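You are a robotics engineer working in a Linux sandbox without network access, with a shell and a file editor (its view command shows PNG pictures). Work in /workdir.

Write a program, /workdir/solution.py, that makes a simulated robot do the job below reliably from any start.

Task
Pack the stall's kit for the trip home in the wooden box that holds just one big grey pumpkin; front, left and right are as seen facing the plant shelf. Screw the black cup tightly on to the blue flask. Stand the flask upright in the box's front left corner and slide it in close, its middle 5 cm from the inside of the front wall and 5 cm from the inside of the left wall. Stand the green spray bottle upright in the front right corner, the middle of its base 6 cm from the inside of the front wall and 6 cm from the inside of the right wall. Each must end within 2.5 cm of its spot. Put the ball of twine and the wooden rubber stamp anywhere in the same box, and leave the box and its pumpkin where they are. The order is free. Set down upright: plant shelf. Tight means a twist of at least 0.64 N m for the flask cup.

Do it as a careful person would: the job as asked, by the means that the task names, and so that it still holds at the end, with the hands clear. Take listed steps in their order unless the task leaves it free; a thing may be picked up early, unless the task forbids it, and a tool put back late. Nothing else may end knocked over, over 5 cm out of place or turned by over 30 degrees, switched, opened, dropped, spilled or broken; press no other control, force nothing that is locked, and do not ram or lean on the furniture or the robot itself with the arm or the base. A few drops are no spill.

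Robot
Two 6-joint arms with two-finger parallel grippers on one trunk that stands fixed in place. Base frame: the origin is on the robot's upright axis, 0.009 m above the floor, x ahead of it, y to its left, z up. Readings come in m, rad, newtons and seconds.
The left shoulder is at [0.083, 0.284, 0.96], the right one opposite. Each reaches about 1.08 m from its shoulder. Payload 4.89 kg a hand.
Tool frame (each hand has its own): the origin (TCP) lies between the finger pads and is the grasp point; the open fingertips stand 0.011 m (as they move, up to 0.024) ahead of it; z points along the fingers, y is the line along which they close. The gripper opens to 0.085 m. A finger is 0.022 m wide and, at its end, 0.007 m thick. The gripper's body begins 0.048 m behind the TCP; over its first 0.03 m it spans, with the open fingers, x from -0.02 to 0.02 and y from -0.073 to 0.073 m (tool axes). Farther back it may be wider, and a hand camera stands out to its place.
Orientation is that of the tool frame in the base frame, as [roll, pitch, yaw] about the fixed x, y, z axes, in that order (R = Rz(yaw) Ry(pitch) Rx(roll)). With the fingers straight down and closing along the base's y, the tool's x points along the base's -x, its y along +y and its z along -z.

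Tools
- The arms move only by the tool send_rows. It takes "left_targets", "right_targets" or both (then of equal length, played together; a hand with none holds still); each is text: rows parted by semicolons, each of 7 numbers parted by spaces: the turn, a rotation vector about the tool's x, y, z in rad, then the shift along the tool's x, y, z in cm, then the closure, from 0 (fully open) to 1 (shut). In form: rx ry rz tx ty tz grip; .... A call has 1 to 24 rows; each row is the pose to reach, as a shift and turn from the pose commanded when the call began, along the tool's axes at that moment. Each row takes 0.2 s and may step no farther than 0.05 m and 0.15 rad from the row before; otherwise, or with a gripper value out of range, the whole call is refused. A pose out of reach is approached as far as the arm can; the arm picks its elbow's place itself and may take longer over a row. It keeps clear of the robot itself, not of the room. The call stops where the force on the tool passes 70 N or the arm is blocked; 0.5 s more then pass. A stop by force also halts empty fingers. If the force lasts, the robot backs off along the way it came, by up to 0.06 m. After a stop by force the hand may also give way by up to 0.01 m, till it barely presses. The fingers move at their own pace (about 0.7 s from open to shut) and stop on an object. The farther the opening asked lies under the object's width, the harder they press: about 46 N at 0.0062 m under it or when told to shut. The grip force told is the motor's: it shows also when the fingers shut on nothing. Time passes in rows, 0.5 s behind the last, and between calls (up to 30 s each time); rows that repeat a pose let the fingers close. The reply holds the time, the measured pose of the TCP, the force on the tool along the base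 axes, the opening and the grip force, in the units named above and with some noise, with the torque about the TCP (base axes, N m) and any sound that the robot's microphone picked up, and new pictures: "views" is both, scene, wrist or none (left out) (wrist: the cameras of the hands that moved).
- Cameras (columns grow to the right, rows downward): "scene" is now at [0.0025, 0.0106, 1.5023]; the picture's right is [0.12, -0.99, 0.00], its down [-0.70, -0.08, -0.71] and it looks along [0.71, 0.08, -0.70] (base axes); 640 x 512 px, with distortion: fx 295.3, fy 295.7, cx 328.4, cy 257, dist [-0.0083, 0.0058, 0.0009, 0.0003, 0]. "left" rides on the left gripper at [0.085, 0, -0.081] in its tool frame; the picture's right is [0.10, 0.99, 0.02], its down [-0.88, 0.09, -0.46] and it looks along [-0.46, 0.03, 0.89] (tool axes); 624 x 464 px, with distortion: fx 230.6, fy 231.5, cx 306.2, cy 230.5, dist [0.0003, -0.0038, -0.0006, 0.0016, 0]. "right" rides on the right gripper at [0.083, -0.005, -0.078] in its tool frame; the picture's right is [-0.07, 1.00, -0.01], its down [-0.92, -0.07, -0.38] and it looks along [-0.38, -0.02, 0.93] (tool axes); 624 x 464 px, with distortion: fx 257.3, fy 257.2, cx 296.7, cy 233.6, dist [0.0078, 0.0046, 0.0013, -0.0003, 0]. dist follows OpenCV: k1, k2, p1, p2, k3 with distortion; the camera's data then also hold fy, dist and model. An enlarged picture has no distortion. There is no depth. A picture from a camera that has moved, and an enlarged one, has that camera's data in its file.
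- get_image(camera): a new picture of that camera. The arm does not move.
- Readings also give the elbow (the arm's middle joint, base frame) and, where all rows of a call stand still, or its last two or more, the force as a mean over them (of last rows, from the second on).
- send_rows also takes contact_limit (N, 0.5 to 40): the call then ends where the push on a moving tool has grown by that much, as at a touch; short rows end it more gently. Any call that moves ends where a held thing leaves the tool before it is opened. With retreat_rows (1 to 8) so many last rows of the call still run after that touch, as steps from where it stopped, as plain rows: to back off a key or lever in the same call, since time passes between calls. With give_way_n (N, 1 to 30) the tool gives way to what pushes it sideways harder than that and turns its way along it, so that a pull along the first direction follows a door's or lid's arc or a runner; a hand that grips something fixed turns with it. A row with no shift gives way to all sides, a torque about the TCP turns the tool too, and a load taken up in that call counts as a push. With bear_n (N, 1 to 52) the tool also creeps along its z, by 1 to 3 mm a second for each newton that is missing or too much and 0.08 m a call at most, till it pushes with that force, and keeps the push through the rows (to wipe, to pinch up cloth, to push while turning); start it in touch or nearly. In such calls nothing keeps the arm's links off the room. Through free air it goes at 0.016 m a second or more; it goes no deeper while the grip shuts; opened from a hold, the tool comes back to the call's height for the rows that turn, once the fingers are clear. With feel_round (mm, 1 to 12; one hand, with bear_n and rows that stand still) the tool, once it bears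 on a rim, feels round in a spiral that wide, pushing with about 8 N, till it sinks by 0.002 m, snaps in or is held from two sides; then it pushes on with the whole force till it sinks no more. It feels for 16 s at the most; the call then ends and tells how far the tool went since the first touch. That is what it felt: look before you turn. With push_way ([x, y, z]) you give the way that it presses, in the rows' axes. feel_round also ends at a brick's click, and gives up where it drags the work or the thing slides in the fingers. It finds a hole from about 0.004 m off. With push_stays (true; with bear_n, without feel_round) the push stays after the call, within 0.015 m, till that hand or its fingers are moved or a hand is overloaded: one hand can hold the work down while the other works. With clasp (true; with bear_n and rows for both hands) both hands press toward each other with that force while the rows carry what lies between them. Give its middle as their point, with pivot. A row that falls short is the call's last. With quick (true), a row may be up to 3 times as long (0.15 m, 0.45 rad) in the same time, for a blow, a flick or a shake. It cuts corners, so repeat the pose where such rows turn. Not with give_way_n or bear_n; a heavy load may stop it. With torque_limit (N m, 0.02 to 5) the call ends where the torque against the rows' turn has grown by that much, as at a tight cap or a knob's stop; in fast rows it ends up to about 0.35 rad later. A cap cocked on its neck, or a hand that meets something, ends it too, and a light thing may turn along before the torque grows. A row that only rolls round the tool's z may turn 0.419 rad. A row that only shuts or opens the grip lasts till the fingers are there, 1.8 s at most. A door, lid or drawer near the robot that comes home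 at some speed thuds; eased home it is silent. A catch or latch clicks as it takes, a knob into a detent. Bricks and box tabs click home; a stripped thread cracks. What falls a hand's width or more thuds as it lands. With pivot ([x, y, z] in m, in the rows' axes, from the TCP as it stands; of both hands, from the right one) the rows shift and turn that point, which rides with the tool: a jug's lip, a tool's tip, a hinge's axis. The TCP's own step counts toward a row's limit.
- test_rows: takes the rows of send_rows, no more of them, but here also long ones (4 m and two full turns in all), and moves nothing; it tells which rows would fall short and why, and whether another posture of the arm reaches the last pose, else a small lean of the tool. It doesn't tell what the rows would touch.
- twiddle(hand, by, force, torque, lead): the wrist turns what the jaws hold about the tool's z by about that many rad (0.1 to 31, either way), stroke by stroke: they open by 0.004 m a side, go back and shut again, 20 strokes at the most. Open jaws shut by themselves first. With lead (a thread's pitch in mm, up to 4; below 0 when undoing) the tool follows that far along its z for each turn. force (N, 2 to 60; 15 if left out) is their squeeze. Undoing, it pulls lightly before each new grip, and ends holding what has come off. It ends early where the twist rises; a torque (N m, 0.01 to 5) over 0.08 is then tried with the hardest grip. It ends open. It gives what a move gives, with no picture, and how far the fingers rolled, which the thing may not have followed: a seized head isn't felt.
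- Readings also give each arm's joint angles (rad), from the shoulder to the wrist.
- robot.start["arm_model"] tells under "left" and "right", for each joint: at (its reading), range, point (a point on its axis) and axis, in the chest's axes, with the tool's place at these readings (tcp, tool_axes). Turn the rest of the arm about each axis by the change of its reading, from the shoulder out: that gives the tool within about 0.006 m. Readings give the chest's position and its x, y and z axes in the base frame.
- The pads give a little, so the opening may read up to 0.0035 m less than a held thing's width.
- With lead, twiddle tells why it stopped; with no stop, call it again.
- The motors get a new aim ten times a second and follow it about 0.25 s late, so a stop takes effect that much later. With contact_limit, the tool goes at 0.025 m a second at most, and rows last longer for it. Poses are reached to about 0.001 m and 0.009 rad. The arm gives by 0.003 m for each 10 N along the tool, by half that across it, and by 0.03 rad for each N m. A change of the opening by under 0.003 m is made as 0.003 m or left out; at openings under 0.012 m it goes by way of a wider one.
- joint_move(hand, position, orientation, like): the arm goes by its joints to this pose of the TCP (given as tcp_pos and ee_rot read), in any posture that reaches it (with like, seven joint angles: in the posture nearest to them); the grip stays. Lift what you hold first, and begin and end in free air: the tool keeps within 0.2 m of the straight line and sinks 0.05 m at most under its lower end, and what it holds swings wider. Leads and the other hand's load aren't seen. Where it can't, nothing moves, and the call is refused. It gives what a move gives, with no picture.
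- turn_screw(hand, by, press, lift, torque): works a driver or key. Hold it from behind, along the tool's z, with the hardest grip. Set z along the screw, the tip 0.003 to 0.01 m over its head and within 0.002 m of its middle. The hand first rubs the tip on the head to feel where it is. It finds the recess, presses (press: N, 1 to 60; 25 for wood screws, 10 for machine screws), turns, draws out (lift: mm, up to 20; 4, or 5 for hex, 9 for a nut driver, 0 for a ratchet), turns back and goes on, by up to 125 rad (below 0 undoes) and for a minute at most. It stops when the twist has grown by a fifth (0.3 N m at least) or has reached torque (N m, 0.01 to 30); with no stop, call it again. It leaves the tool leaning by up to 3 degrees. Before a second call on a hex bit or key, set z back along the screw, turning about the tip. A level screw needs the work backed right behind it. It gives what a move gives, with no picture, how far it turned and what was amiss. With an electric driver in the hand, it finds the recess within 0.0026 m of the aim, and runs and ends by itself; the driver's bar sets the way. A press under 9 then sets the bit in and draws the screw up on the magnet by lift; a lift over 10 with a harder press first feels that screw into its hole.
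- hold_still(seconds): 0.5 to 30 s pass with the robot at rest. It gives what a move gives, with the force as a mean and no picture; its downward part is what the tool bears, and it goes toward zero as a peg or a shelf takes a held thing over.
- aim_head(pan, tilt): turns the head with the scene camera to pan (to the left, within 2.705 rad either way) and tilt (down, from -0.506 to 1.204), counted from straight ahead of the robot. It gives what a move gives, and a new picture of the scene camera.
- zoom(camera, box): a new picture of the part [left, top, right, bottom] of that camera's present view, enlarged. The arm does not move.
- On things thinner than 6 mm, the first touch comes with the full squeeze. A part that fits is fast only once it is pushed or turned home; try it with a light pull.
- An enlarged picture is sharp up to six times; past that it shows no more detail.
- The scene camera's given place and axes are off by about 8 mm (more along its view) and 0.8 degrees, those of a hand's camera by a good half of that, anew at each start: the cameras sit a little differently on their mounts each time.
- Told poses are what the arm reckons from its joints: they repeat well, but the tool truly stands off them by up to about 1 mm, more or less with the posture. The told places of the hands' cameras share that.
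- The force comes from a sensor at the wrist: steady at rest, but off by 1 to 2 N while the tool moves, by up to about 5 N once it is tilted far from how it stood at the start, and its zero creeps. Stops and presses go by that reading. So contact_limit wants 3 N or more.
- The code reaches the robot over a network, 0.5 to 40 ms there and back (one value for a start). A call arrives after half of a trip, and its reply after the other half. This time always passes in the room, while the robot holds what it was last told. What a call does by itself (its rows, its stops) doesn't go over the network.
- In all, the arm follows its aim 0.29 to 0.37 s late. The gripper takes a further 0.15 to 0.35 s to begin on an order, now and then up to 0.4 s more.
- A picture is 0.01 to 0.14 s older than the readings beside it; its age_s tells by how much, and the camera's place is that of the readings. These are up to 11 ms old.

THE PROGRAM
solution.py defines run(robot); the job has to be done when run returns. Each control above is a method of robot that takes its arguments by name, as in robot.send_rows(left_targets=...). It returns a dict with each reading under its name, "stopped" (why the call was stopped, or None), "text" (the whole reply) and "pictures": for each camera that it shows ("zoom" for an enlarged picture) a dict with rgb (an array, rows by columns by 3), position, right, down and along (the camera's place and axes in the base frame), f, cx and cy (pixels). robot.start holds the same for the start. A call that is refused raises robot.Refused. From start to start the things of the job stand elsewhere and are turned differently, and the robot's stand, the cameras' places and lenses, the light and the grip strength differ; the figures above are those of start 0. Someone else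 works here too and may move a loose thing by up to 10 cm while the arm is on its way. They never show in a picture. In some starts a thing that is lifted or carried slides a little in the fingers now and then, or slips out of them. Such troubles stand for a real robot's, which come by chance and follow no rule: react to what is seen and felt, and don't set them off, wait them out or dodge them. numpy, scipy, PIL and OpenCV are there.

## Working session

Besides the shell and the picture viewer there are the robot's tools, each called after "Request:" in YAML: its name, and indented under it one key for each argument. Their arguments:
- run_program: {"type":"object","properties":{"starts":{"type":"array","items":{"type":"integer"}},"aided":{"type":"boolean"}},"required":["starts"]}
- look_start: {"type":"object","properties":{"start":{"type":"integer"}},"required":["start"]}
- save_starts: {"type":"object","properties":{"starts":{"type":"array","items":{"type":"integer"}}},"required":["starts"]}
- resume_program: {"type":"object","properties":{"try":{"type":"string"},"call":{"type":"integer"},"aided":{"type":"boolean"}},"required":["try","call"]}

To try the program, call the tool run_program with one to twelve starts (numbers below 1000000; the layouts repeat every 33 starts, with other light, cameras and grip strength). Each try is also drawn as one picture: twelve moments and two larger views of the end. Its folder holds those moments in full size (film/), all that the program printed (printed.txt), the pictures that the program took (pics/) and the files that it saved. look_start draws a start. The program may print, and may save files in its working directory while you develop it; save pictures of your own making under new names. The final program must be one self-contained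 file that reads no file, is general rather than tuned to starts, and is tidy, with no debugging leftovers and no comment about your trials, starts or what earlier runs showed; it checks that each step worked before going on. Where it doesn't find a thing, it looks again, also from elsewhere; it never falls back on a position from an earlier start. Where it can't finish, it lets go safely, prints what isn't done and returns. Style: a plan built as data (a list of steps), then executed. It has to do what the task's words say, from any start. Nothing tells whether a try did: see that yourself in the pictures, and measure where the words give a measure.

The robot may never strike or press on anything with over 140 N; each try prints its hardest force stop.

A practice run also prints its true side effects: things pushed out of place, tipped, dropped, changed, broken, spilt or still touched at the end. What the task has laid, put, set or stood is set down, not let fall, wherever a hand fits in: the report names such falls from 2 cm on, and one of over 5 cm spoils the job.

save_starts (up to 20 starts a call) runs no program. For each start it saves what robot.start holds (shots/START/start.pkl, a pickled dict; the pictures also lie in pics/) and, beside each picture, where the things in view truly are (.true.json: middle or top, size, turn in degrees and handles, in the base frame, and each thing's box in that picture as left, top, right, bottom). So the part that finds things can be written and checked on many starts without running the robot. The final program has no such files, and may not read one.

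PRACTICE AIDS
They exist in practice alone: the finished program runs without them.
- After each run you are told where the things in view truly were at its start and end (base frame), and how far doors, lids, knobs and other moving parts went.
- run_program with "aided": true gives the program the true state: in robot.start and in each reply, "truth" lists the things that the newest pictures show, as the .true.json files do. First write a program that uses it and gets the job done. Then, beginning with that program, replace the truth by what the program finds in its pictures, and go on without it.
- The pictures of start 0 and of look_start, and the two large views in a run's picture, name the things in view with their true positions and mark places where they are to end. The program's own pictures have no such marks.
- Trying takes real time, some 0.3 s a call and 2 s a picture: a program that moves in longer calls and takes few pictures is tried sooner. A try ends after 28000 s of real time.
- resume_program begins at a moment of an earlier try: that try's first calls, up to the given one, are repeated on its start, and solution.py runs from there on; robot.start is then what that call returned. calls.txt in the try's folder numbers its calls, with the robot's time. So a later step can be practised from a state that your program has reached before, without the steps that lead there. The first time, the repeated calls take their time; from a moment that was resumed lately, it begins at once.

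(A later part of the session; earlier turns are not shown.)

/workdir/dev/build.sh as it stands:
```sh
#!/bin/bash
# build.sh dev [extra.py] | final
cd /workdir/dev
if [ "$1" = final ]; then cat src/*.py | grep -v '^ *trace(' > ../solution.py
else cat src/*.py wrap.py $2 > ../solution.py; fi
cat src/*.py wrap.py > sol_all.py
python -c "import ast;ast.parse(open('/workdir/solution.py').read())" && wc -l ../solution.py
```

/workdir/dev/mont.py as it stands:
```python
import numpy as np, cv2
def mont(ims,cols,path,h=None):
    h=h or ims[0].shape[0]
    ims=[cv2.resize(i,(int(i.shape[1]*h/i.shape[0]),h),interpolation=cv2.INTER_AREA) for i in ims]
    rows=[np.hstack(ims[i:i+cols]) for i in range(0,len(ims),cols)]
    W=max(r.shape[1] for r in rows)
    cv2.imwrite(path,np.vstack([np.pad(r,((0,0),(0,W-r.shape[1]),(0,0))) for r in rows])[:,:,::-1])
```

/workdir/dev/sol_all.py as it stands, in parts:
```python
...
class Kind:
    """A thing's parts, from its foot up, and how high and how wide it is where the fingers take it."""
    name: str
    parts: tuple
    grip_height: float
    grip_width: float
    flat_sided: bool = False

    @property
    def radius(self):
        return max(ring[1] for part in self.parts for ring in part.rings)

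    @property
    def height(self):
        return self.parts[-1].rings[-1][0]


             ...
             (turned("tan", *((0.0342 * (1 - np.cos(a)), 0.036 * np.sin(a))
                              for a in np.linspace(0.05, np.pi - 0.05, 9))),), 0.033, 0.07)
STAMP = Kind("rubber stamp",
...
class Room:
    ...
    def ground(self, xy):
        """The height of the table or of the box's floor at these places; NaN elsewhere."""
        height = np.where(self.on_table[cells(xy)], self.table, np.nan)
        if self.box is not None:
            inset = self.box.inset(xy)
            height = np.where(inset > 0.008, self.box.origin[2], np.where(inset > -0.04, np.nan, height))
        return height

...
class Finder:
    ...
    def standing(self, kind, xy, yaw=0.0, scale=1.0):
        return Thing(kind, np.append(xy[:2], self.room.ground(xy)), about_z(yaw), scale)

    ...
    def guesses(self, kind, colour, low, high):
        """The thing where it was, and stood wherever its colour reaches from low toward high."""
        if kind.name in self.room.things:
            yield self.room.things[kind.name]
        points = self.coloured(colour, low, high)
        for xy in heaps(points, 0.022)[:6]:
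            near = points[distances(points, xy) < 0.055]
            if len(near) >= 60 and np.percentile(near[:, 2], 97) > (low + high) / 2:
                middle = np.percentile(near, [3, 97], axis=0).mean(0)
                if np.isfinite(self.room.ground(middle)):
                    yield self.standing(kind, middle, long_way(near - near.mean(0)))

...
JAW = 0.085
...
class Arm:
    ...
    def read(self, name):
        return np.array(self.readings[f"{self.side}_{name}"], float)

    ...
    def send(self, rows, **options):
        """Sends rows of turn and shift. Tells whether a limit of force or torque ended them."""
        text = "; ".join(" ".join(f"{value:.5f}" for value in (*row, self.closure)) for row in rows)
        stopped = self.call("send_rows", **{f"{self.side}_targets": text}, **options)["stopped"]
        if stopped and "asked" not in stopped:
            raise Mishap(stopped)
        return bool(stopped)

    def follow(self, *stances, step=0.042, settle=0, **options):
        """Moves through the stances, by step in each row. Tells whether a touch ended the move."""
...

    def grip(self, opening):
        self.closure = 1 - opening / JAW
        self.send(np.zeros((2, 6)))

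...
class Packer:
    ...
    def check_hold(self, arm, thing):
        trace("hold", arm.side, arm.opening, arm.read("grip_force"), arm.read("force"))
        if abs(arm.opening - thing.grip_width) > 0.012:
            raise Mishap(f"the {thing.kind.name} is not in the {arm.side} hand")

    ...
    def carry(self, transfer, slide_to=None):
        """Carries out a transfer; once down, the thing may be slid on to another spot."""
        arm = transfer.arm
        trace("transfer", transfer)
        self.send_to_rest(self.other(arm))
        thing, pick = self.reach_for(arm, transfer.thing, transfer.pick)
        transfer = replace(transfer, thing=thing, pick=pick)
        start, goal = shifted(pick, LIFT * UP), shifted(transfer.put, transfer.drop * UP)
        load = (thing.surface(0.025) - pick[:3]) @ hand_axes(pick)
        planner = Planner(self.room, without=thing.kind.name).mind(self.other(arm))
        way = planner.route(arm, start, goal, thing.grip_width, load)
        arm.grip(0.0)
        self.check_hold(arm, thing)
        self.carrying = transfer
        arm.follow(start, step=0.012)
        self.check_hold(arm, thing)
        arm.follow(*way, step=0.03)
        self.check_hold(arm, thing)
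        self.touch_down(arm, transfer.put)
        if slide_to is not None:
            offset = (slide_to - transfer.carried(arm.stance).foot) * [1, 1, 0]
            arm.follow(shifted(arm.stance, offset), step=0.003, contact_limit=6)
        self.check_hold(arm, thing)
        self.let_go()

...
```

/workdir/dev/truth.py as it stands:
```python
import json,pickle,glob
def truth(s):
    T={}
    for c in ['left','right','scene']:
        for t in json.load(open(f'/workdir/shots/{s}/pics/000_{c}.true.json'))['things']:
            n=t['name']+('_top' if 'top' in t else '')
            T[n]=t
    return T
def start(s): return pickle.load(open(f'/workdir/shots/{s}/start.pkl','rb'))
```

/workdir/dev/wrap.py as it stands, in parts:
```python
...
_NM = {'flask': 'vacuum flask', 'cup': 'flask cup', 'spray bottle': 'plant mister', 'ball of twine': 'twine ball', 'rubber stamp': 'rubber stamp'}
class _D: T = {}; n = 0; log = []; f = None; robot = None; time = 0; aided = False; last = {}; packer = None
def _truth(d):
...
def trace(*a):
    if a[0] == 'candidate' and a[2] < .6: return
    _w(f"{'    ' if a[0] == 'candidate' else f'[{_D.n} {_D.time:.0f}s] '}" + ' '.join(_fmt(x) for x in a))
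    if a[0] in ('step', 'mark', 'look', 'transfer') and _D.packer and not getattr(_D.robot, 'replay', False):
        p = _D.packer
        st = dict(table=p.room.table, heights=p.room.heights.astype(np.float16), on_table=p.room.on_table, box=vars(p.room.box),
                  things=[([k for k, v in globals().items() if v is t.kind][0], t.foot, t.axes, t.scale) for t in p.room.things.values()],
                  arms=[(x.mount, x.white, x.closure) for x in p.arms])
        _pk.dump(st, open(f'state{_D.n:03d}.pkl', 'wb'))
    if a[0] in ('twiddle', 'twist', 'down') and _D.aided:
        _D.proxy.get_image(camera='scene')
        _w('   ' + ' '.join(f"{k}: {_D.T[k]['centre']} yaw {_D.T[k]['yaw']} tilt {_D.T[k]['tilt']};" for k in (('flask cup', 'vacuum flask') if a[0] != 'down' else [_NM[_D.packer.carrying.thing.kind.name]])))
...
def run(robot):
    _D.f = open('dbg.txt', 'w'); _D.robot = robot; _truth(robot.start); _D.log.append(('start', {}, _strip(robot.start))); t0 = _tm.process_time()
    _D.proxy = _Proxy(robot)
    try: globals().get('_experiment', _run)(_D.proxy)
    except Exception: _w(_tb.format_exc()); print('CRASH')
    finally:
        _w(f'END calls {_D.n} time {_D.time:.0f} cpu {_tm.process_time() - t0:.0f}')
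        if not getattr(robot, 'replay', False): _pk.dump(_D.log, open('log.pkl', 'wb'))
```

```bash
cd /workdir && cat runs/008_start0/dbg.txt | cut -c1-330
```

```text
[21 44s] sweep right [-0.005 -0.005 -0.002 -0.005  0.    -0.003] [1.095 0.986 0.919]
[46 100s] sweep left [ 0.     0.003  0.003 -0.     0.     0.01 ] [1.145 0.937 0.918]
    candidate <flask [0.539 0.199 0.751] s1.00 err [ 0.2 -0.1]> 2.593
    candidate <flask+cup [0.539 0.199 0.751] s1.00 err [0. 0.]> 1.550
    candidate <spray bottle [0.698 0.533 0.751] s1.00 dyaw 4 err [ 2.7 -1.1]> 2.098
    candidate <cup [0.528 0.321 0.751] s1.00 err [-0.4  0.7]> 1.879
    candidate <cup [0.895 0.326 0.751] s1.00 err [367.2   5.7]> 0.720
    candidate <ball of twine [0.672 0.24  0.751] s1.07 err [-0.3  1.6]> 1.683
    candidate <rubber stamp [0.714 0.702 0.751] s1.00 err [-12.3 364.1]> 0.849
    candidate <rubber stamp [0.726 0.338 0.751] s1.00 err [-0.   0.4]> 1.968
[46 100s] room table 0.7510 box [ 0.669 -0.195  0.72 ] 0.0 0.310 ['flask', 'spray bottle', 'cup', 'ball of twine', 'rubber stamp'] boxerr [ 3.2 -1.3  0.4] 0.0
[46 100s] step screw the cup tightly on to the flask
[46 100s] look flask left [0.52  0.199 1.081 0.    0.   ] 0.006
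    candidate <flask [0.539 0.199 0.751] s1.00 err [-0.   0.2]> 2.855
    candidate <flask+cup [0.539 0.199 0.751] s1.00 err [-0.1  0.2]> 1.869
    candidate <flask [0.539 0.199 0.751] s1.00 err [0.1 0.2]> 2.858
    candidate <flask+cup [0.539 0.199 0.751] s1.00 err [0.  0.2]> 1.872
[50 113s] found <flask [0.539 0.199 0.751] s1.00 err [0.1 0.2]>
[50 113s] bench 0.796
[50 113s] look cup left [0.475 0.321 1.081 0.    0.   ] 0.006
    candidate <cup [0.528 0.32  0.751] s1.00 err [-0.3 -0.3]> 2.423
    candidate <cup [0.528 0.32  0.751] s1.00 err [-0.2 -0.3]> 2.442
[54 121s] found <cup [0.528 0.32  0.751] s1.00 err [-0.2 -0.3]>
[54 121s] transfer left cup pick [ 0.528  0.32   0.785 -0.785  0.   ] put [ 0.539  0.199  0.984 -0.785  0.   ] cost 0.5
    candidate <cup [0.528 0.32  0.751] s1.00 err [-0.2  0.2]> 2.451
    candidate <cup [0.528 0.32  0.751] s1.00 err [-0.2  0.2]> 2.441
[59 132s] close <cup [0.528 0.32  0.751] s1.00 err [-0.2  0.2]>
[62 140s] hold left 0.073 45.9 [ 0.7 -0.2 -0.3]
   TRUE flask cup [0.528, 0.32, 0.784] -> [0.528, 0.32, 0.833] tilt 1 yaw -90.0
[63 142s] hold left 0.073 45.9 [ 1.  -0.2 -0.9]
   TRUE flask cup [0.528, 0.32, 0.833] -> [0.539, 0.2, 1.068] tilt 0 yaw -90.0
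[64 146s] hold left 0.073 45.7 [ 0.5  0.1 -0.4]
   TRUE flask cup [0.539, 0.2, 1.068] -> [0.539, 0.199, 1.008] tilt 0 yaw -90.0
   TRUE flask cup [0.539, 0.199, 1.008] -> [0.539, 0.199, 0.987] tilt 0 yaw -90.0
[66 152s] down True [ 0.     0.     0.004 -0.003 -0.002] [-0.4  0.2  0.8]
   flask cup: [0.539, 0.199, 0.987] yaw -90.0 tilt 0;
[67 152s] hold left 0.073 45.4 [-0.4  0.2  0.8]
[69 155s] look flask left [ 0.528  0.211  1.081 -0.785  0.   ] 0.006
    candidate <flask [0.538 0.199 0.751] s1.00 err [0.3 0.3]> 1.861
    candidate <flask+cup [0.538 0.199 0.751] s1.00 err [0.4 0.2]> 2.483
[73 162s] found <flask+cup [0.538 0.199 0.751] s1.00 err [0.4 0.2]>
[73 162s] bench 0.796
    candidate <flask [0.538 0.199 0.751] s1.00 err [0.4 0.1]> 2.313
    candidate <flask+cup [0.538 0.198 0.751] s1.00 err [-0.2 -1. ]> 2.421
    candidate <flask [0.538 0.199 0.751] s1.00 err [0.4 0.1]> 2.281
    candidate <flask+cup [0.538 0.198 0.751] s1.00 err [-0.3 -1. ]> 2.421
[78 175s] close <flask+cup [0.538 0.198 0.751] s1.00 err [-0.2 -1. ]>
[82 185s] hold right 0.072 45.7 [ 0.4  0.9 -2.7]
    candidate <flask [0.538 0.2   0.751] s1.00 err [-0.   0.9]> 0.768
    candidate <flask+cup [0.538 0.2   0.751] s1.00 err [0.4 1. ]> 1.440
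[87 194s] close <flask+cup [0.538 0.2   0.751] s1.00 err [0.4 1. ]>
[89 200s] mark twiddle
   TRUE flask cup [0.538, 0.199, 0.987] -> [0.538, 0.2, 0.983] tilt 0 yaw -79.0
[90 238s] twiddle left_tcp_pos: [0.538, 0.1998, 0.9837] | left_ee_rot: [-3.135, -0.007, -3.1] | left_force: [0.2, -0.3, 0.4] | left_mean force: [0.03, -0.34, 0.44] | left_ft_torque: [0.04, 0.03, 0.02] | left_gripper_width: 0.0851 | left_grip_force: 0.0 | fingers rolled: 5.777 | strokes: 5 | stopped: the twist at the wrist rose t
   flask cup: [0.538, 0.2, 0.983] yaw -79.0 tilt 0; vacuum flask: [0.538, 0.2, 0.877] yaw -154.0 tilt 0;
[92 240s] hold left 0.073 44.8 [ 0.2 -0.8  0.7]
[93 246s] twist left_tcp_pos: [0.5385, 0.1998, 0.9839] | left_ee_rot: [-3.135, -0.009, 2.95] | left_force: [-0.3, -0.3, 0.7] | left_ft_torque: [0.07, 0.01, 0.1] | left_gripper_width: 0.0728 | left_grip_force: 44.9 | stopped in row 23 (left hand): the torque grew by the amount asked; the commanded pose is now the measured one [ 0
   flask cup: [0.539, 0.2, 0.983] yaw -92.0 tilt 0; vacuum flask: [0.539, 0.2, 0.877] yaw -156.0 tilt 0;
[98 253s] step stand the flask in the front left corner
[98 253s] look flask left [ 0.523  0.204  1.081 -0.262  0.   ] 0.016
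    candidate <flask [0.539 0.2   0.751] s1.00 err [-0.1 -0.1]> 1.898
    candidate <flask+cup [0.539 0.2   0.751] s1.00 err [-0.2 -0. ]> 2.728
[103 266s] found <flask+cup [0.539 0.2   0.751] s1.00 err [-0.2 -0. ]>
[103 266s] costs 0.004 0.036
[103 266s] transfer right flask pick [0.539 0.2   0.985 0.785 0.   ] put [ 0.739 -0.11   0.954  0.785  0.   ] cost 0.0
    candidate <flask [0.539 0.2   0.751] s1.00 err [-0.1  0.3]> 0.908
    candidate <flask+cup [0.539 0.2   0.751] s1.00 err [-0.3 -0.3]> 2.169
[109 282s] close <flask+cup [0.539 0.2   0.751] s1.00 err [-0.3 -0.3]>
[112 291s] hold right 0.074 44.9 [ 0.8 -1.6  0.4]
   TRUE flask cup [0.539, 0.2, 0.983] -> [0.538, 0.199, 1.033] tilt 0 yaw -92.0
   TRUE vacuum flask [0.539, 0.2, 0.877] -> [0.538, 0.199, 0.927] tilt 0 yaw -155.0
[113 293s] hold right 0.074 44.8 [ 0.2 -0.1 -7.3]
   TRUE flask cup [0.538, 0.199, 1.033] -> [0.739, -0.11, 1.116] tilt 0 yaw -92.0
   TRUE vacuum flask [0.538, 0.199, 0.927] -> [0.738, -0.11, 1.01] tilt 0 yaw -155.0
[114 297s] hold right 0.074 44.4 [-0.1  0.5 -7.4]
   TRUE flask cup [0.739, -0.11, 1.116] -> [0.739, -0.11, 0.977] tilt 0 yaw -92.0
   TRUE vacuum flask [0.738, -0.11, 1.01] -> [0.738, -0.11, 0.872] tilt 0 yaw -155.0
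   TRUE flask cup [0.739, -0.11, 0.977] -> [0.739, -0.11, 0.952] tilt 0 yaw -92.0
   TRUE vacuum flask [0.738, -0.11, 0.872] -> [0.739, -0.111, 0.846] tilt 0 yaw -156.0
[116 306s] down True [ 0.    -0.    -0.    -0.004 -0.   ] [ 1.  -0.5 -6. ]
   vacuum flask: [0.739, -0.111, 0.846] yaw -156.0 tilt 0;
   TRUE flask cup [0.739, -0.11, 0.952] -> [0.718, -0.09, 0.952] tilt 0 yaw -92.0
   TRUE vacuum flask [0.739, -0.111, 0.846] -> [0.718, -0.09, 0.846] tilt 0 yaw -156.0
[118 309s] hold right 0.074 45.0 [ 0.  -0.3 -7. ]
[120 313s] look flask right [ 0.699 -0.109  1.081  0.785  0.   ] 0.006
    candidate <flask [ 0.717 -0.09   0.72 ] s1.00 err [-1.6 -0.1]> 1.975
    candidate <flask+cup [ 0.718 -0.09   0.72 ] s1.00 err [-1.3 -0.3]> 2.837
    candidate <flask [ 0.717 -0.09   0.72 ] s1.00 err [-1.6 -0. ]> 1.981
    candidate <flask+cup [ 0.718 -0.09   0.72 ] s1.00 err [-1.3 -0.2]> 2.829
[124 320s] found <flask+cup [ 0.718 -0.09   0.72 ] s1.00 err [-1.3 -0.3]>
[124 320s] step put the ball of twine in the box
[124 320s] look ball of twine right [0.635 0.203 1.081 0.785 0.4  ] 0.190
    candidate <ball of twine [0.672 0.238 0.751] s1.07 err [ 0.1 -0.5]> 1.762
[128 330s] found <ball of twine [0.672 0.238 0.751] s1.07 err [ 0.1 -0.5]>
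[128 330s] costs 0.982 1.480
[128 330s] transfer right ball of twine pick [0.672 0.238 0.786 0.785 0.262] put [ 0.859 -0.165  0.756  0.785  0.262] cost 1.0
    candidate <ball of twine [0.672 0.238 0.751] s1.07 err [ 0.2 -0.4]> 1.532
[133 340s] close <ball of twine [0.672 0.238 0.751] s1.07 err [ 0.2 -0.4]>
[136 348s] hold right 0.060 43.6 [0.  0.2 3.2]
[136 348s] mishap the ball of twine is not in the right hand
[138 351s] look ball of twine right [0.635 0.201 1.081 0.785 0.4  ] 0.190
    candidate <ball of twine [0.673 0.238 0.751] s1.06 err [-0.2 -0.8]> 1.708
[142 360s] found <ball of twine [0.673 0.238 0.751] s1.06 err [-0.2 -0.8]>
[142 360s] costs 0.968 1.367
[142 360s] transfer right ball of twine pick [0.673 0.238 0.786 0.785 0.262] put [ 0.859 -0.165  0.755  0.785  0.262] cost 1.0
    candidate <ball of twine [0.673 0.238 0.751] s1.06 err [-0.4 -1.2]> 1.602
[147 370s] close <ball of twine [0.673 0.238 0.751] s1.06 err [-0.4 -1.2]>
[150 378s] hold right 0.060 39.8 [-0.1  0.1  4.5]
[150 378s] mishap the ball of twine is not in the right hand
[152 382s] look ball of twine right [0.636 0.201 1.081 0.785 0.4  ] 0.190
    candidate <ball of twine [0.673 0.238 0.751] s1.04 err [-1.  -0.6]> 1.633
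[156 390s] found <ball of twine [0.673 0.238 0.751] s1.04 err [-1.  -0.6]>
[156 390s] costs 1.053 1.535
[156 390s] transfer right ball of twine pick [0.673 0.238 0.785 0.785 0.262] put [ 0.859 -0.165  0.755  0.785  0.262] cost 1.1
    candidate <ball of twine [0.674 0.239 0.751] s1.07 err [-0.  -0.3]> 1.452
[161 400s] close <ball of twine [0.674 0.239 0.751] s1.07 err [-0.  -0.3]>
[164 408s] hold right 0.060 42.9 [0.1 0.1 6.1]
[164 408s] mishap the ball of twine is not in the right hand
[166 413s] look ball of twine right [0.637 0.202 1.081 0.785 0.4  ] 0.190
    candidate <ball of twine [0.674 0.239 0.751] s1.06 err [ 0.5 -0.9]> 1.655
[170 421s] found <ball of twine [0.674 0.239 0.751] s1.06 err [ 0.5 -0.9]>
[170 421s] costs 0.976 1.415
[170 421s] transfer right ball of twine pick [0.674 0.239 0.786 0.785 0.262] put [ 0.859 -0.165  0.755  0.785  0.262] cost 1.0
   TRUE twine ball [0.674, 0.24, 0.787] -> [0.668, 0.243, 0.787] tilt 1 yaw 45.0
   TRUE twine ball [0.668, 0.243, 0.787] -> [0.584, 0.281, 0.787] tilt 52 yaw 36.0
    candidate <ball of twine [0.584 0.281 0.751] s1.09 err [-0.2  0.3]> 1.462
[175 431s] close <ball of twine [0.584 0.281 0.751] s1.09 err [-0.2  0.3]>
[175 431s] mishap the ball of twine has moved
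[175 431s] look ball of twine right [0.548 0.245 1.081 0.785 0.2  ] 0.173
    candidate <ball of twine [0.584 0.28  0.751] s1.00 err [-0.5 -1.2]> 1.362
[179 440s] found <ball of twine [0.584 0.28  0.751] s1.00 err [-0.5 -1.2]>
[179 440s] costs 1.018 1.682
[179 440s] transfer right ball of twine pick [0.584 0.28  0.784 0.    0.   ] put [ 0.839 -0.225  0.753  0.     0.   ] cost 1.0
    candidate <ball of twine [0.584 0.28  0.751] s1.04 err [-0.1 -0.6]> 1.773
[184 450s] close <ball of twine [0.584 0.28  0.751] s1.04 err [-0.1 -0.6]>
[187 458s] hold right 0.061 42.5 [ 0.  -0.9  6.5]
[187 458s] mishap the ball of twine is not in the right hand
[189 463s] look ball of twine right [0.532 0.28  1.081 0.    0.4  ] 0.206
    candidate <ball of twine [0.585 0.281 0.751] s1.04 err [-0.2  0.2]> 1.753
[193 471s] found <ball of twine [0.585 0.281 0.751] s1.04 err [-0.2  0.2]>
[193 471s] costs 0.894 1.373
[193 471s] transfer right ball of twine pick [0.585 0.281 0.785 0.524 0.   ] put [ 0.819 -0.225  0.755  0.524  0.   ] cost 0.9
    candidate <ball of twine [0.584 0.28  0.751] s1.04 err [-0.8 -1.2]> 1.857
[198 481s] close <ball of twine [0.584 0.28  0.751] s1.04 err [-0.8 -1.2]>
[201 489s] hold right 0.060 44.8 [-0.4 -1.6  8.3]
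[201 489s] mishap the ball of twine is not in the right hand
[203 494s] look ball of twine right [0.548 0.244 1.081 0.785 0.2  ] 0.168
    candidate <ball of twine [0.583 0.279 0.751] s1.01 err [-0.6 -2.1]> 1.445
[207 502s] found <ball of twine [0.583 0.279 0.751] s1.01 err [-0.6 -2.1]>
[207 502s] costs 0.988 1.621
[207 502s] transfer right ball of twine pick [0.583 0.279 0.784 0.262 0.   ] put [ 0.819 -0.225  0.754  0.262  0.   ] cost 1.0
    candidate <ball of twine [0.584 0.28  0.751] s1.04 err [ 0.3 -0.5]> 1.850
[212 511s] close <ball of twine [0.584 0.28  0.751] s1.04 err [ 0.3 -0.5]>
[215 520s] hold right 0.062 40.4 [-2.4 -1.8  8.7]
   TRUE twine ball [0.584, 0.281, 0.787] -> [0.584, 0.281, 0.827] tilt 52 yaw 36.0
[216 521s] hold right 0.062 39.5 [ 0.4  0.  -0.9]
   TRUE twine ball [0.584, 0.281, 0.827] -> [0.732, 0.021, 1.031] tilt 52 yaw 25.0
   TRUE twine ball [0.732, 0.021, 1.031] -> [0.82, -0.225, 0.916] tilt 52 yaw 36.0
[218 528s] hold right 0.062 39.4 [ 0.2  0.4 -1. ]
   TRUE twine ball [0.82, -0.225, 0.916] -> [0.819, -0.225, 0.775] tilt 52 yaw 36.0
   TRUE twine ball [0.819, -0.225, 0.775] -> [0.819, -0.224, 0.756] tilt 52 yaw 36.0
[220 537s] down True [ 0.    -0.     0.006 -0.002 -0.002] [0.1 0.5 0.1]
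   twine ball: [0.819, -0.224, 0.756] yaw 36.0 tilt 52;
[221 537s] hold right 0.062 40.0 [0.1 0.5 0.1]
[223 541s] look ball of twine right [ 0.76  -0.241  1.081  0.262  0.   ] 0.006
    candidate <ball of twine [ 0.817 -0.224  0.72 ] s1.01 err [-2.1 -0.1]> 1.290
[227 549s] found <ball of twine [ 0.817 -0.224  0.72 ] s1.01 err [-2.1 -0.1]>
[227 549s] step put the rubber stamp in the box
[227 549s] look rubber stamp right [0.622 0.279 1.081 0.524 0.6  ] 0.837
    candidate <rubber stamp [0.729 0.338 0.751] s1.00 err [ 2.7 -0.4]> 2.000
    candidate <rubber stamp [0.722 0.703 0.751] s1.00 err [ -3.9 365. ]> 1.793
    candidate <rubber stamp [0.663 0.77  0.751] s1.00 err [-62.8 432. ]> 0.629
[231 559s] found <rubber stamp [0.729 0.338 0.751] s1.00 err [ 2.7 -0.4]>
[231 559s] costs 3.359 0.408
[231 559s] transfer left rubber stamp pick [0.729 0.338 0.808 0.    0.   ] put [0.625 0.225 0.808 0.    0.   ] cost 0.4
    candidate <rubber stamp [0.726 0.338 0.751] s1.00 err [0.4 0.1]> 2.000
[238 578s] close <rubber stamp [0.726 0.338 0.751] s1.00 err [0.4 0.1]>
[241 586s] hold left 0.031 45.9 [0.8 0.7 0.7]
   TRUE rubber stamp [0.726, 0.338, 0.79] -> [0.726, 0.338, 0.839] tilt 1 yaw -11.0
[242 588s] hold left 0.030 45.9 [ 0.4  0.4 -0.2]
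   TRUE rubber stamp [0.726, 0.338, 0.839] -> [0.625, 0.225, 0.839] tilt 0 yaw -11.0
[243 590s] hold left 0.030 45.3 [ 0.5  0.2 -0.5]
   TRUE rubber stamp [0.625, 0.225, 0.839] -> [0.625, 0.225, 0.814] tilt 1 yaw -11.0
   TRUE rubber stamp [0.625, 0.225, 0.814] -> [0.625, 0.225, 0.79] tilt 0 yaw -11.0
[245 596s] down True [ 0.    -0.001  0.001  0.004  0.005] [1.  0.1 0.5]
   rubber stamp: [0.625, 0.225, 0.79] yaw -11.0 tilt 0;
[246 596s] hold left 0.031 45.3 [1.  0.1 0.5]
[248 599s] look rubber stamp left [0.575 0.225 1.081 0.    0.   ] 0.006
    candidate <rubber stamp [0.621 0.225 0.751] s1.00 err [-3.9 -0.3]> 1.933
[252 607s] found <rubber stamp [0.621 0.225 0.751] s1.00 err [-3.9 -0.3]>
[252 607s] costs 0.364 0.112
[252 607s] transfer right rubber stamp pick [0.621 0.225 0.808 1.571 0.262] put [ 0.879 -0.135  0.777  1.571  0.262] cost 0.4
    candidate <rubber stamp [0.625 0.224 0.751] s1.00 err [-0.2 -1. ]> 2.000
[259 626s] close <rubber stamp [0.625 0.224 0.751] s1.00 err [-0.2 -1. ]>
[262 634s] hold right 0.030 45.8 [ 1.4  0.9 -0.9]
   TRUE rubber stamp [0.625, 0.225, 0.79] -> [0.625, 0.225, 0.839] tilt 0 yaw -11.0
[263 636s] hold right 0.030 45.7 [ 1.3  0.7 -2. ]
   TRUE rubber stamp [0.625, 0.225, 0.839] -> [0.88, -0.135, 0.926] tilt 6 yaw -12.0
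[264 640s] hold right 0.031 45.3 [ 1.1  1.7 -2.2]
   TRUE rubber stamp [0.88, -0.135, 0.926] -> [0.882, -0.134, 0.786] tilt 10 yaw -12.0
   TRUE rubber stamp [0.882, -0.134, 0.786] -> [0.883, -0.134, 0.763] tilt 10 yaw -12.0
[266 650s] down True [ 0.    -0.     0.001 -0.003  0.001] [ 0.9  0.7 -0.3]
   rubber stamp: [0.883, -0.134, 0.763] yaw -12.0 tilt 10;
[267 650s] hold right 0.030 45.7 [ 0.9  0.7 -0.3]
   TRUE rubber stamp [0.883, -0.134, 0.763] -> [0.887, -0.134, 0.759] tilt 0 yaw -7.0
[269 654s] look rubber stamp right [ 0.836 -0.179  1.081  0.785  0.2  ] 0.160
    candidate <rubber stamp [ 0.832 -0.23   0.72 ] s1.00 err [-55.  -96.4]> 0.635
    candidate <rubber stamp [ 0.887 -0.136  0.72 ] s1.00 err [ 0.1 -2.2]> 1.987
[273 662s] found <rubber stamp [ 0.887 -0.136  0.72 ] s1.00 err [ 0.1 -2.2]>
[273 662s] step stand the spray bottle in the front right corner
[273 662s] look spray bottle left [0.677 0.522 1.081 0.524 0.   ] 0.009
    candidate <spray bottle [0.698 0.536 0.751] s1.00 dyaw 1 err [3.1 1.6]> 2.222
    candidate <spray bottle [0.698 0.536 0.751] s1.00 dyaw 1 err [3.4 1.7]> 2.140
[278 676s] found <spray bottle [0.698 0.536 0.751] s1.00 dyaw 1 err [3.1 1.6]>
[278 676s] costs 119.558 0.799
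[278 676s] transfer left spray bottle pick [0.698 0.536 0.961 1.58  0.   ] put [0.525 0.25  0.961 1.571 0.   ] cost 0.8
    candidate <spray bottle [0.694 0.538 0.751] s1.00 dyaw -7 err [-0.6  3.4]> 2.902
[283 686s] close <spray bottle [0.694 0.538 0.751] s1.00 dyaw -7 err [-0.6  3.4]>
[286 695s] hold left 0.024 45.7 [ 0.7 -1.   1.3]
   TRUE plant mister [0.694, 0.542, 0.863] -> [0.693, 0.541, 0.881] tilt 1 yaw -97.0
[287 696s] hold left 0.024 45.4 [ 0.8  0.5 -5. ]
   TRUE plant mister [0.693, 0.541, 0.881] -> [0.525, 0.251, 0.882] tilt 1 yaw -90.0
[288 700s] hold left 0.024 46.1 [ 0.   0.  -3.9]
   TRUE plant mister [0.525, 0.251, 0.882] -> [0.524, 0.252, 0.863] tilt 0 yaw -90.0
[289 702s] down True [ 0.    -0.001  0.032  0.004  0.   ] [ 0.5  0.5 -4.6]
   plant mister: [0.524, 0.252, 0.863] yaw -90.0 tilt 0;
[290 702s] mishap what was carried did not come to rest where it should
[292 705s] look spray bottle left [0.525 0.237 1.081 1.571 0.   ] 0.006
    candidate <spray bottle [0.523 0.243 0.783] s1.00 dyaw -0 err [-0.4 -1.2]> 2.700
[296 712s] found <spray bottle [0.523 0.243 0.783] s1.00 dyaw -0 err [-0.4 -1.2]>
[296 712s] costs 0.289 0.173
[296 712s] transfer right spray bottle pick [0.523 0.243 0.993 1.565 0.   ] put [ 0.729 -0.29   0.93   1.571  0.   ] cost 0.3
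    candidate <spray bottle [0.521 0.244 0.783] s1.00 dyaw -2 err [-2.1 -0.8]> 2.679
[302 729s] close <spray bottle [0.521 0.244 0.783] s1.00 dyaw -2 err [-2.1 -0.8]>
[305 737s] hold right 0.024 45.6 [ 0.7  0.  -0.7]
   TRUE plant mister [0.522, 0.252, 0.863] -> [0.522, 0.252, 0.912] tilt 1 yaw -92.0
[306 739s] hold right 0.024 46.6 [ 0.1 -0.1 -5.5]
   TRUE plant mister [0.522, 0.252, 0.912] -> [0.729, -0.283, 0.965] tilt 1 yaw -90.0
[307 744s] hold right 0.024 46.2 [ 0.4 -0.1 -6.6]
   TRUE plant mister [0.729, -0.283, 0.965] -> [0.729, -0.281, 0.832] tilt 0 yaw -90.0
[308 750s] down True [-0.001  0.001  0.032 -0.     0.003] [ 0.3  0.1 -5.1]
   plant mister: [0.729, -0.281, 0.832] yaw -90.0 tilt 0;
[309 750s] mishap what was carried did not come to rest where it should
[311 754s] look spray bottle right [ 0.729 -0.312  1.081  1.571  0.   ] 0.005
    candidate <spray bottle [ 0.728 -0.283  0.752] s1.00 dyaw -1 err [-1.9  5.7]> 2.444
[315 761s] found <spray bottle [ 0.728 -0.283  0.752] s1.00 dyaw -1 err [-1.9  5.7]>
END calls 316 time 767 cpu 55
```

View /workdir/runs/008_start0/film.png

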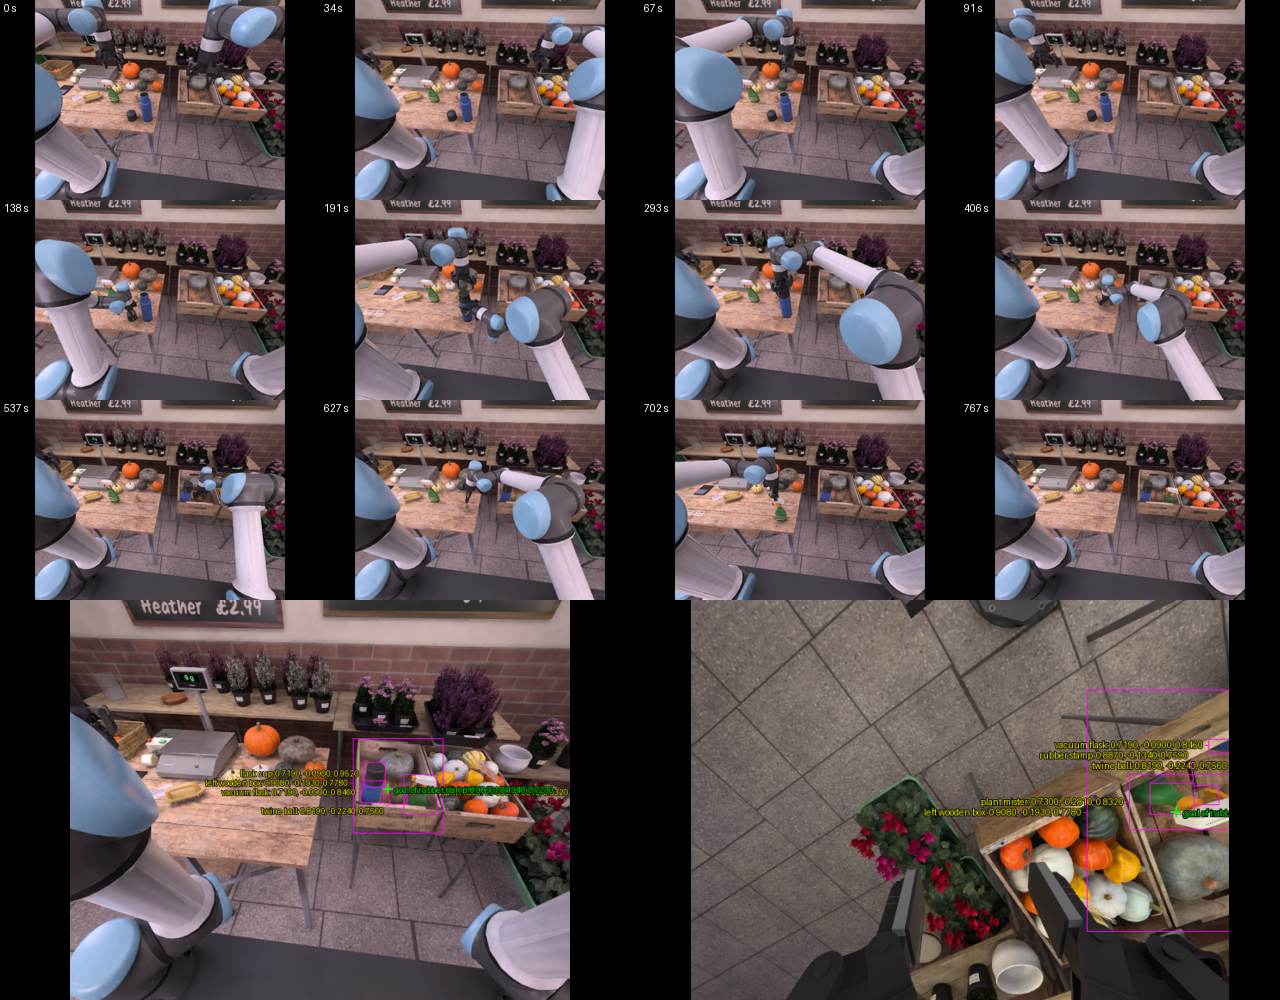

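```bash
cd /workdir && cat > dev/calls.py <<'EOF'
import pickle,sys,numpy as np
L=pickle.load(open(f'/workdir/runs/{sys.argv[1]}/log.pkl','rb'))
for n in range(int(sys.argv[2]),int(sys.argv[3])+1):
    k,kw,d=L[n]; h='left' if 'left_targets' in kw or kw.get('hand')=='left' else 'right'
    if h+'_tcp_pos' not in d: continue
    print(n,k[:4],h[0],len(kw.get(h+'_targets','').split(';')),d['time'],d[h+'_tcp_pos'],'w',d[h+'_gripper_width'],d[h+'_grip_force'],'F',d[h+'_force'],'T',d[h+'_ft_torque'],(d['stopped'] or '')[11:80])
EOF
python dev/calls.py 008_start0 283 308; ls runs/008_start0/pics | sed -n '/^28/p' | tr '\n' ' '; python - <<'EOF'
import sys; sys.path.insert(0,'dev')
from mont import *
ims=[cv2.imread(f'runs/008_start0/pics/{n}.png')[:,:,::-1] for n in ('283_left','296_left','302_right','315_right')]
mont(ims,2,'dev/a.jpg',400)
EOF
```

```text
280_left.json 280_left.png 288_scene.json 288_scene.png Traceback (most recent call last):
  File "/workdir/dev/calls.py", line 2, in <module>
    L=pickle.load(open(f'/workdir/runs/{sys.argv[1]}/log.pkl','rb'))
                  ~~~~^^^^^^^^^^^^^^^^^^^^^^^^^^^^^^^^^^^^^^^^^^^^^
FileNotFoundError: [Errno 2] No such file or directory: '/workdir/runs/008_start0/log.pkl'
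[ WARN:0@0.005] global loadsave.cpp:275 findDecoder imread_('runs/008_start0/pics/283_left.png'): can't open/read file: check file path/integrity
Traceback (most recent call last):
  File "<stdin>", line 3, in <module>
TypeError: 'NoneType' object is not subscriptable
```

View /workdir/dev/a.jpg

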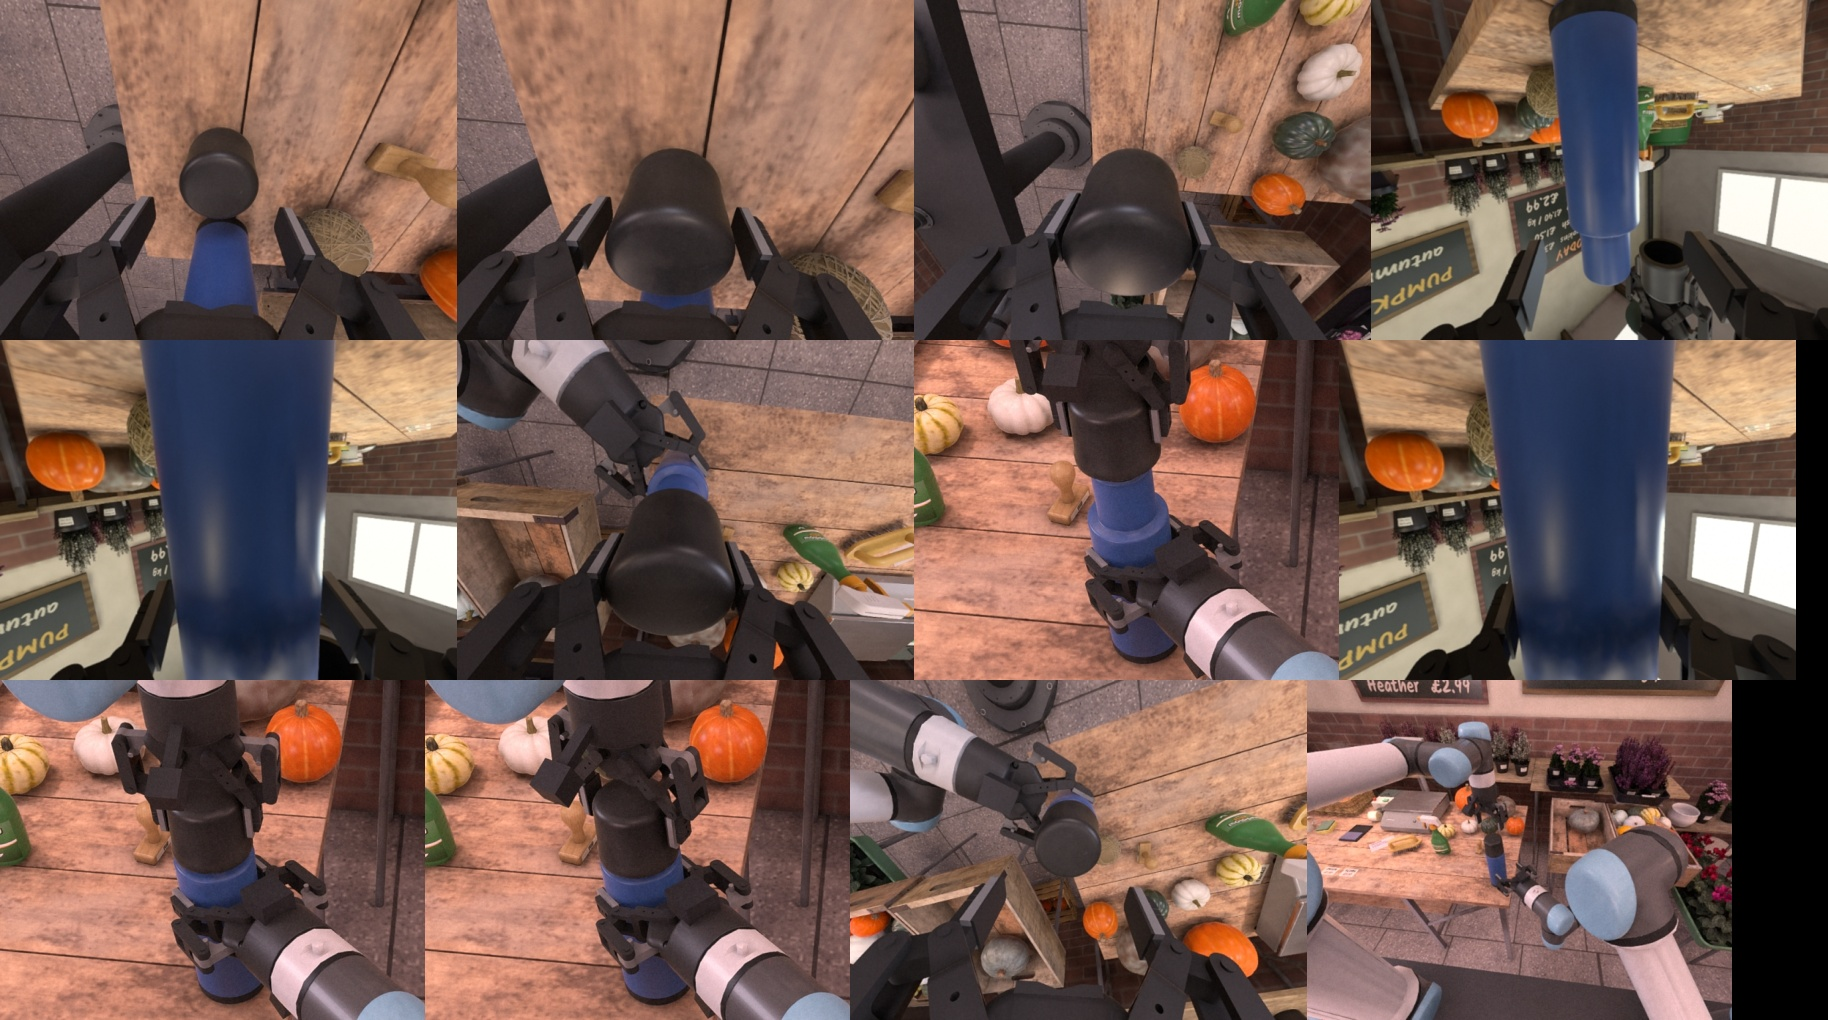

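```bash
cd /workdir && ls runs/008_start0 | tr '\n' ' '; du -sh runs/008_start0; ls runs/008_start0/pics/*.png | wc -l; ls runs/008_start0/pics | grep png | tr '\n' ' ' | sed 's/.png//g; s/_left/l/g; s/_right/r/g'; cat runs/008_start0/printed.txt
```

```text
calls.txt dbg.txt film film.png pics printed.txt solution.py 67M	runs/008_start0
147
000l 000r 000_scene 004r 005r 006r 009r 010r 012r 015r 016r 017r 020r 021r 023r 026r 027r 028r 033l 034l 036l 039l 040l 041l 044l 045l 047l 050l 051l 052l 055l 056l 058l 060l 062l 063l 066l 067l 068l 071l 072l 073l 077l 078l 080l 090_scene 094l 095l 097l 101r 102r 103r 111l 113l 114l 119_scene 122_scene 130l 131l 132l 137r 138r 139r 148_scene 153r 154r 155r 158r 159r 160r 163r 164r 165r 173r 174r 175r 179r 180r 181r 189r 190r 191r 194r 195r 196r 204r 205r 206r 209r 211r 212r 214r 215r 216r 219r 220r 221r 229r 230r 231r 235r 236r 237r 244r 245r 246r 250r 251r 252r 262_scene 266r 267r 268r 270r 271r 272r 278l 279l 280l 288_scene 292l 293l 294l 299r 300r 301r 310_scene 314r 315r 316r 319l 320l 321l 324l 325l 327l 334_scene 338l 339l 340l 344r 345r 346r 354_scene 358r 359r 360r 
```

```bash
cd /workdir && python - <<'EOF'
import sys; sys.path.insert(0,'dev')
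from mont import *
ims=[cv2.imread(f'runs/008_start0/pics/{n}.png')[:,:,::-1] for n in ('327_left','340_left','346_right','360_right')]
ims+=[cv2.imread('runs/008_start0/pics/334_scene.png')[150:330,170:410,::-1],cv2.imread('runs/008_start0/pics/354_scene.png')[130:310,320:560,::-1]]
mont(ims,3,'dev/a.jpg',360)
EOF
sed -n 283,292p runs/008_start0/calls.txt; head -3 runs/008_start0/calls.txt
```

```text
283 686.5 s send_rows
284 688.2 s send_rows
285 692.3 s send_rows
286 694.7 s send_rows
287 696.4 s send_rows
288 699.9 s send_rows
289 701.8 s send_rows
290 701.8 s get_image
291 703.3 s send_rows
292 705.1 s send_rows
1 2.3 s send_rows
2 5.0 s send_rows
3 6.7 s send_rows
```

View /workdir/dev/a.jpg

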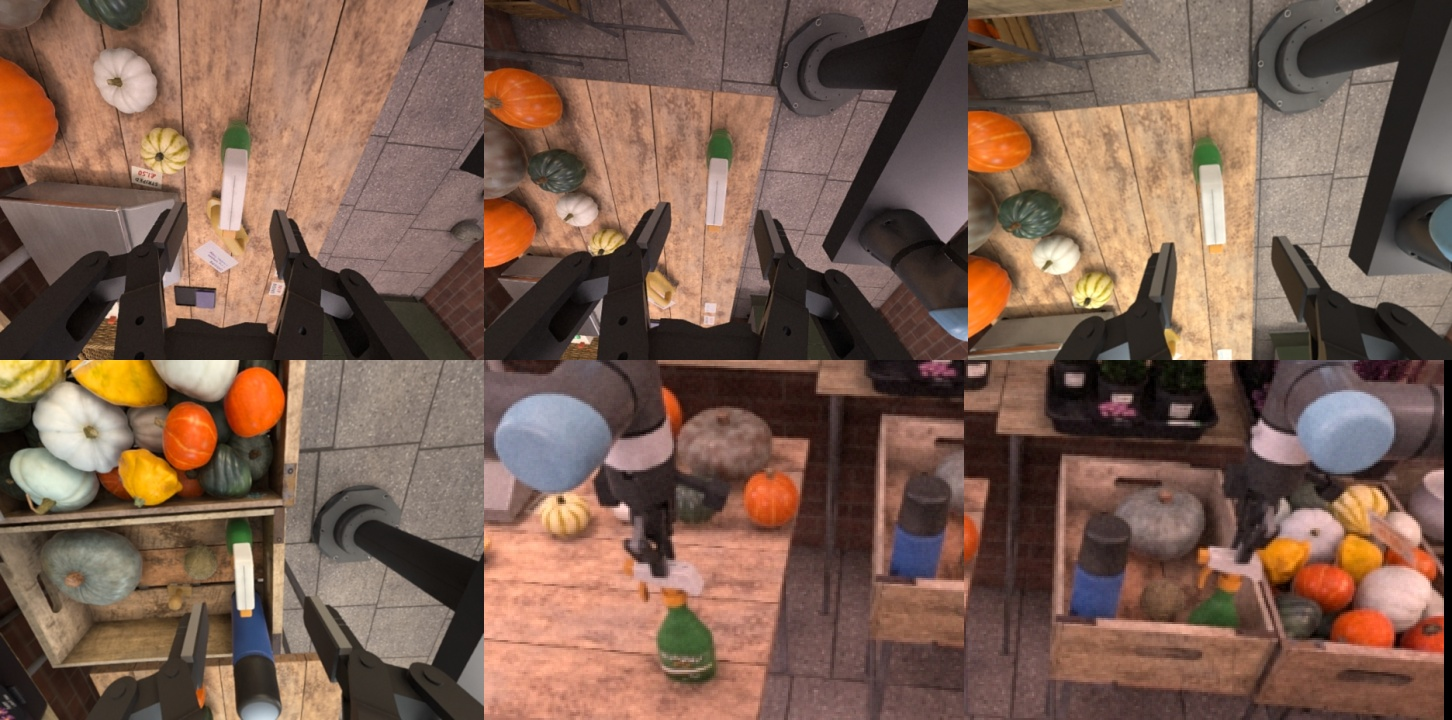

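```bash
cd /workdir/dev && sed -i "s/not getattr(_D.robot, 'replay', False)/getattr(_D.robot, 'replay', 0) is not True/; s/not getattr(robot, 'replay', False)/getattr(robot, 'replay', 0) is not True/" wrap.py && python - <<'EOF'
def sub(f,*pairs):
    s=open(f).read()
    for a,b in zip(pairs[::2],pairs[1::2]):
        assert s.count(a)==1,(f,a,s.count(a)); s=s.replace(a,b)
    open(f,'w').write(s)
open('sub.py','w').write('''def sub(f,*pairs):
    f='/workdir/dev/'+f if '.' in f else __import__('glob').glob(f'/workdir/dev/src/{f}*')[0]
    s=open(f).read()
    for a,b in zip(pairs[::2],pairs[1::2]):
        assert s.count(a)==1,(f,a,s.count(a)); s=s.replace(a,b)
    open(f,'w').write(s)
''')
from sub import sub
sub('wrap.py',"        _pk.dump(st, open(f'state{_D.n:03d}.pkl', 'wb'))","        _D.states[_D.n] = st","class _D: T = {};","class _D: T = {}; states = {};",
 "_pk.dump(_D.log, open('log.pkl', 'wb'))","_pk.dump(_D.log, open('log.pkl', 'wb')); _pk.dump(_D.states, open('states.pkl', 'wb'))")
sub('15','    flat_sided: bool = False\n','    flat_sided: bool = False\n    soft: bool = False\n','0.033, 0.07)','0.033, 0.072, soft=True)')
sub('50','''        if kind.name in self.room.things:
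            yield self.room.things[kind.name]
''','''        last = self.room.things.get(kind.name)
        if last is not None and np.isfinite(self.room.ground(last.foot)):
            yield self.standing(kind, last.foot, last.yaw)
''')
sub('60','''    def grip(self, opening):
        self.closure = 1 - opening / JAW
        self.send(np.zeros((2, 6)))''','''    def grip(self, opening, **options):
        self.closure = 1 - opening / JAW
        self.send(np.zeros((2, 6)), **options)''')
sub('80','''        if abs(arm.opening - thing.grip_width) > 0.012:''','''        if arm.read("grip_force") < 2 if thing.kind.soft else abs(arm.opening - thing.grip_width) > 0.012:''',
'''        arm.grip(0.0)
        self.check_hold(arm, thing)
        self.carrying = transfer
        arm.follow(start, step=0.012)
        self.check_hold(arm, thing)
        arm.follow(*way, step=0.03)
''','''        arm.grip(0.72 * thing.grip_width * thing.kind.soft, views="wrist")
        self.check_hold(arm, thing)
        self.carrying = transfer
        arm.follow(start, step=0.012, views="wrist")
        self.check_hold(arm, thing)
        arm.follow(*way, step=0.03, views="wrist")
''')
EOF
./build.sh dev
```

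```text
1491 ../solution.py
```

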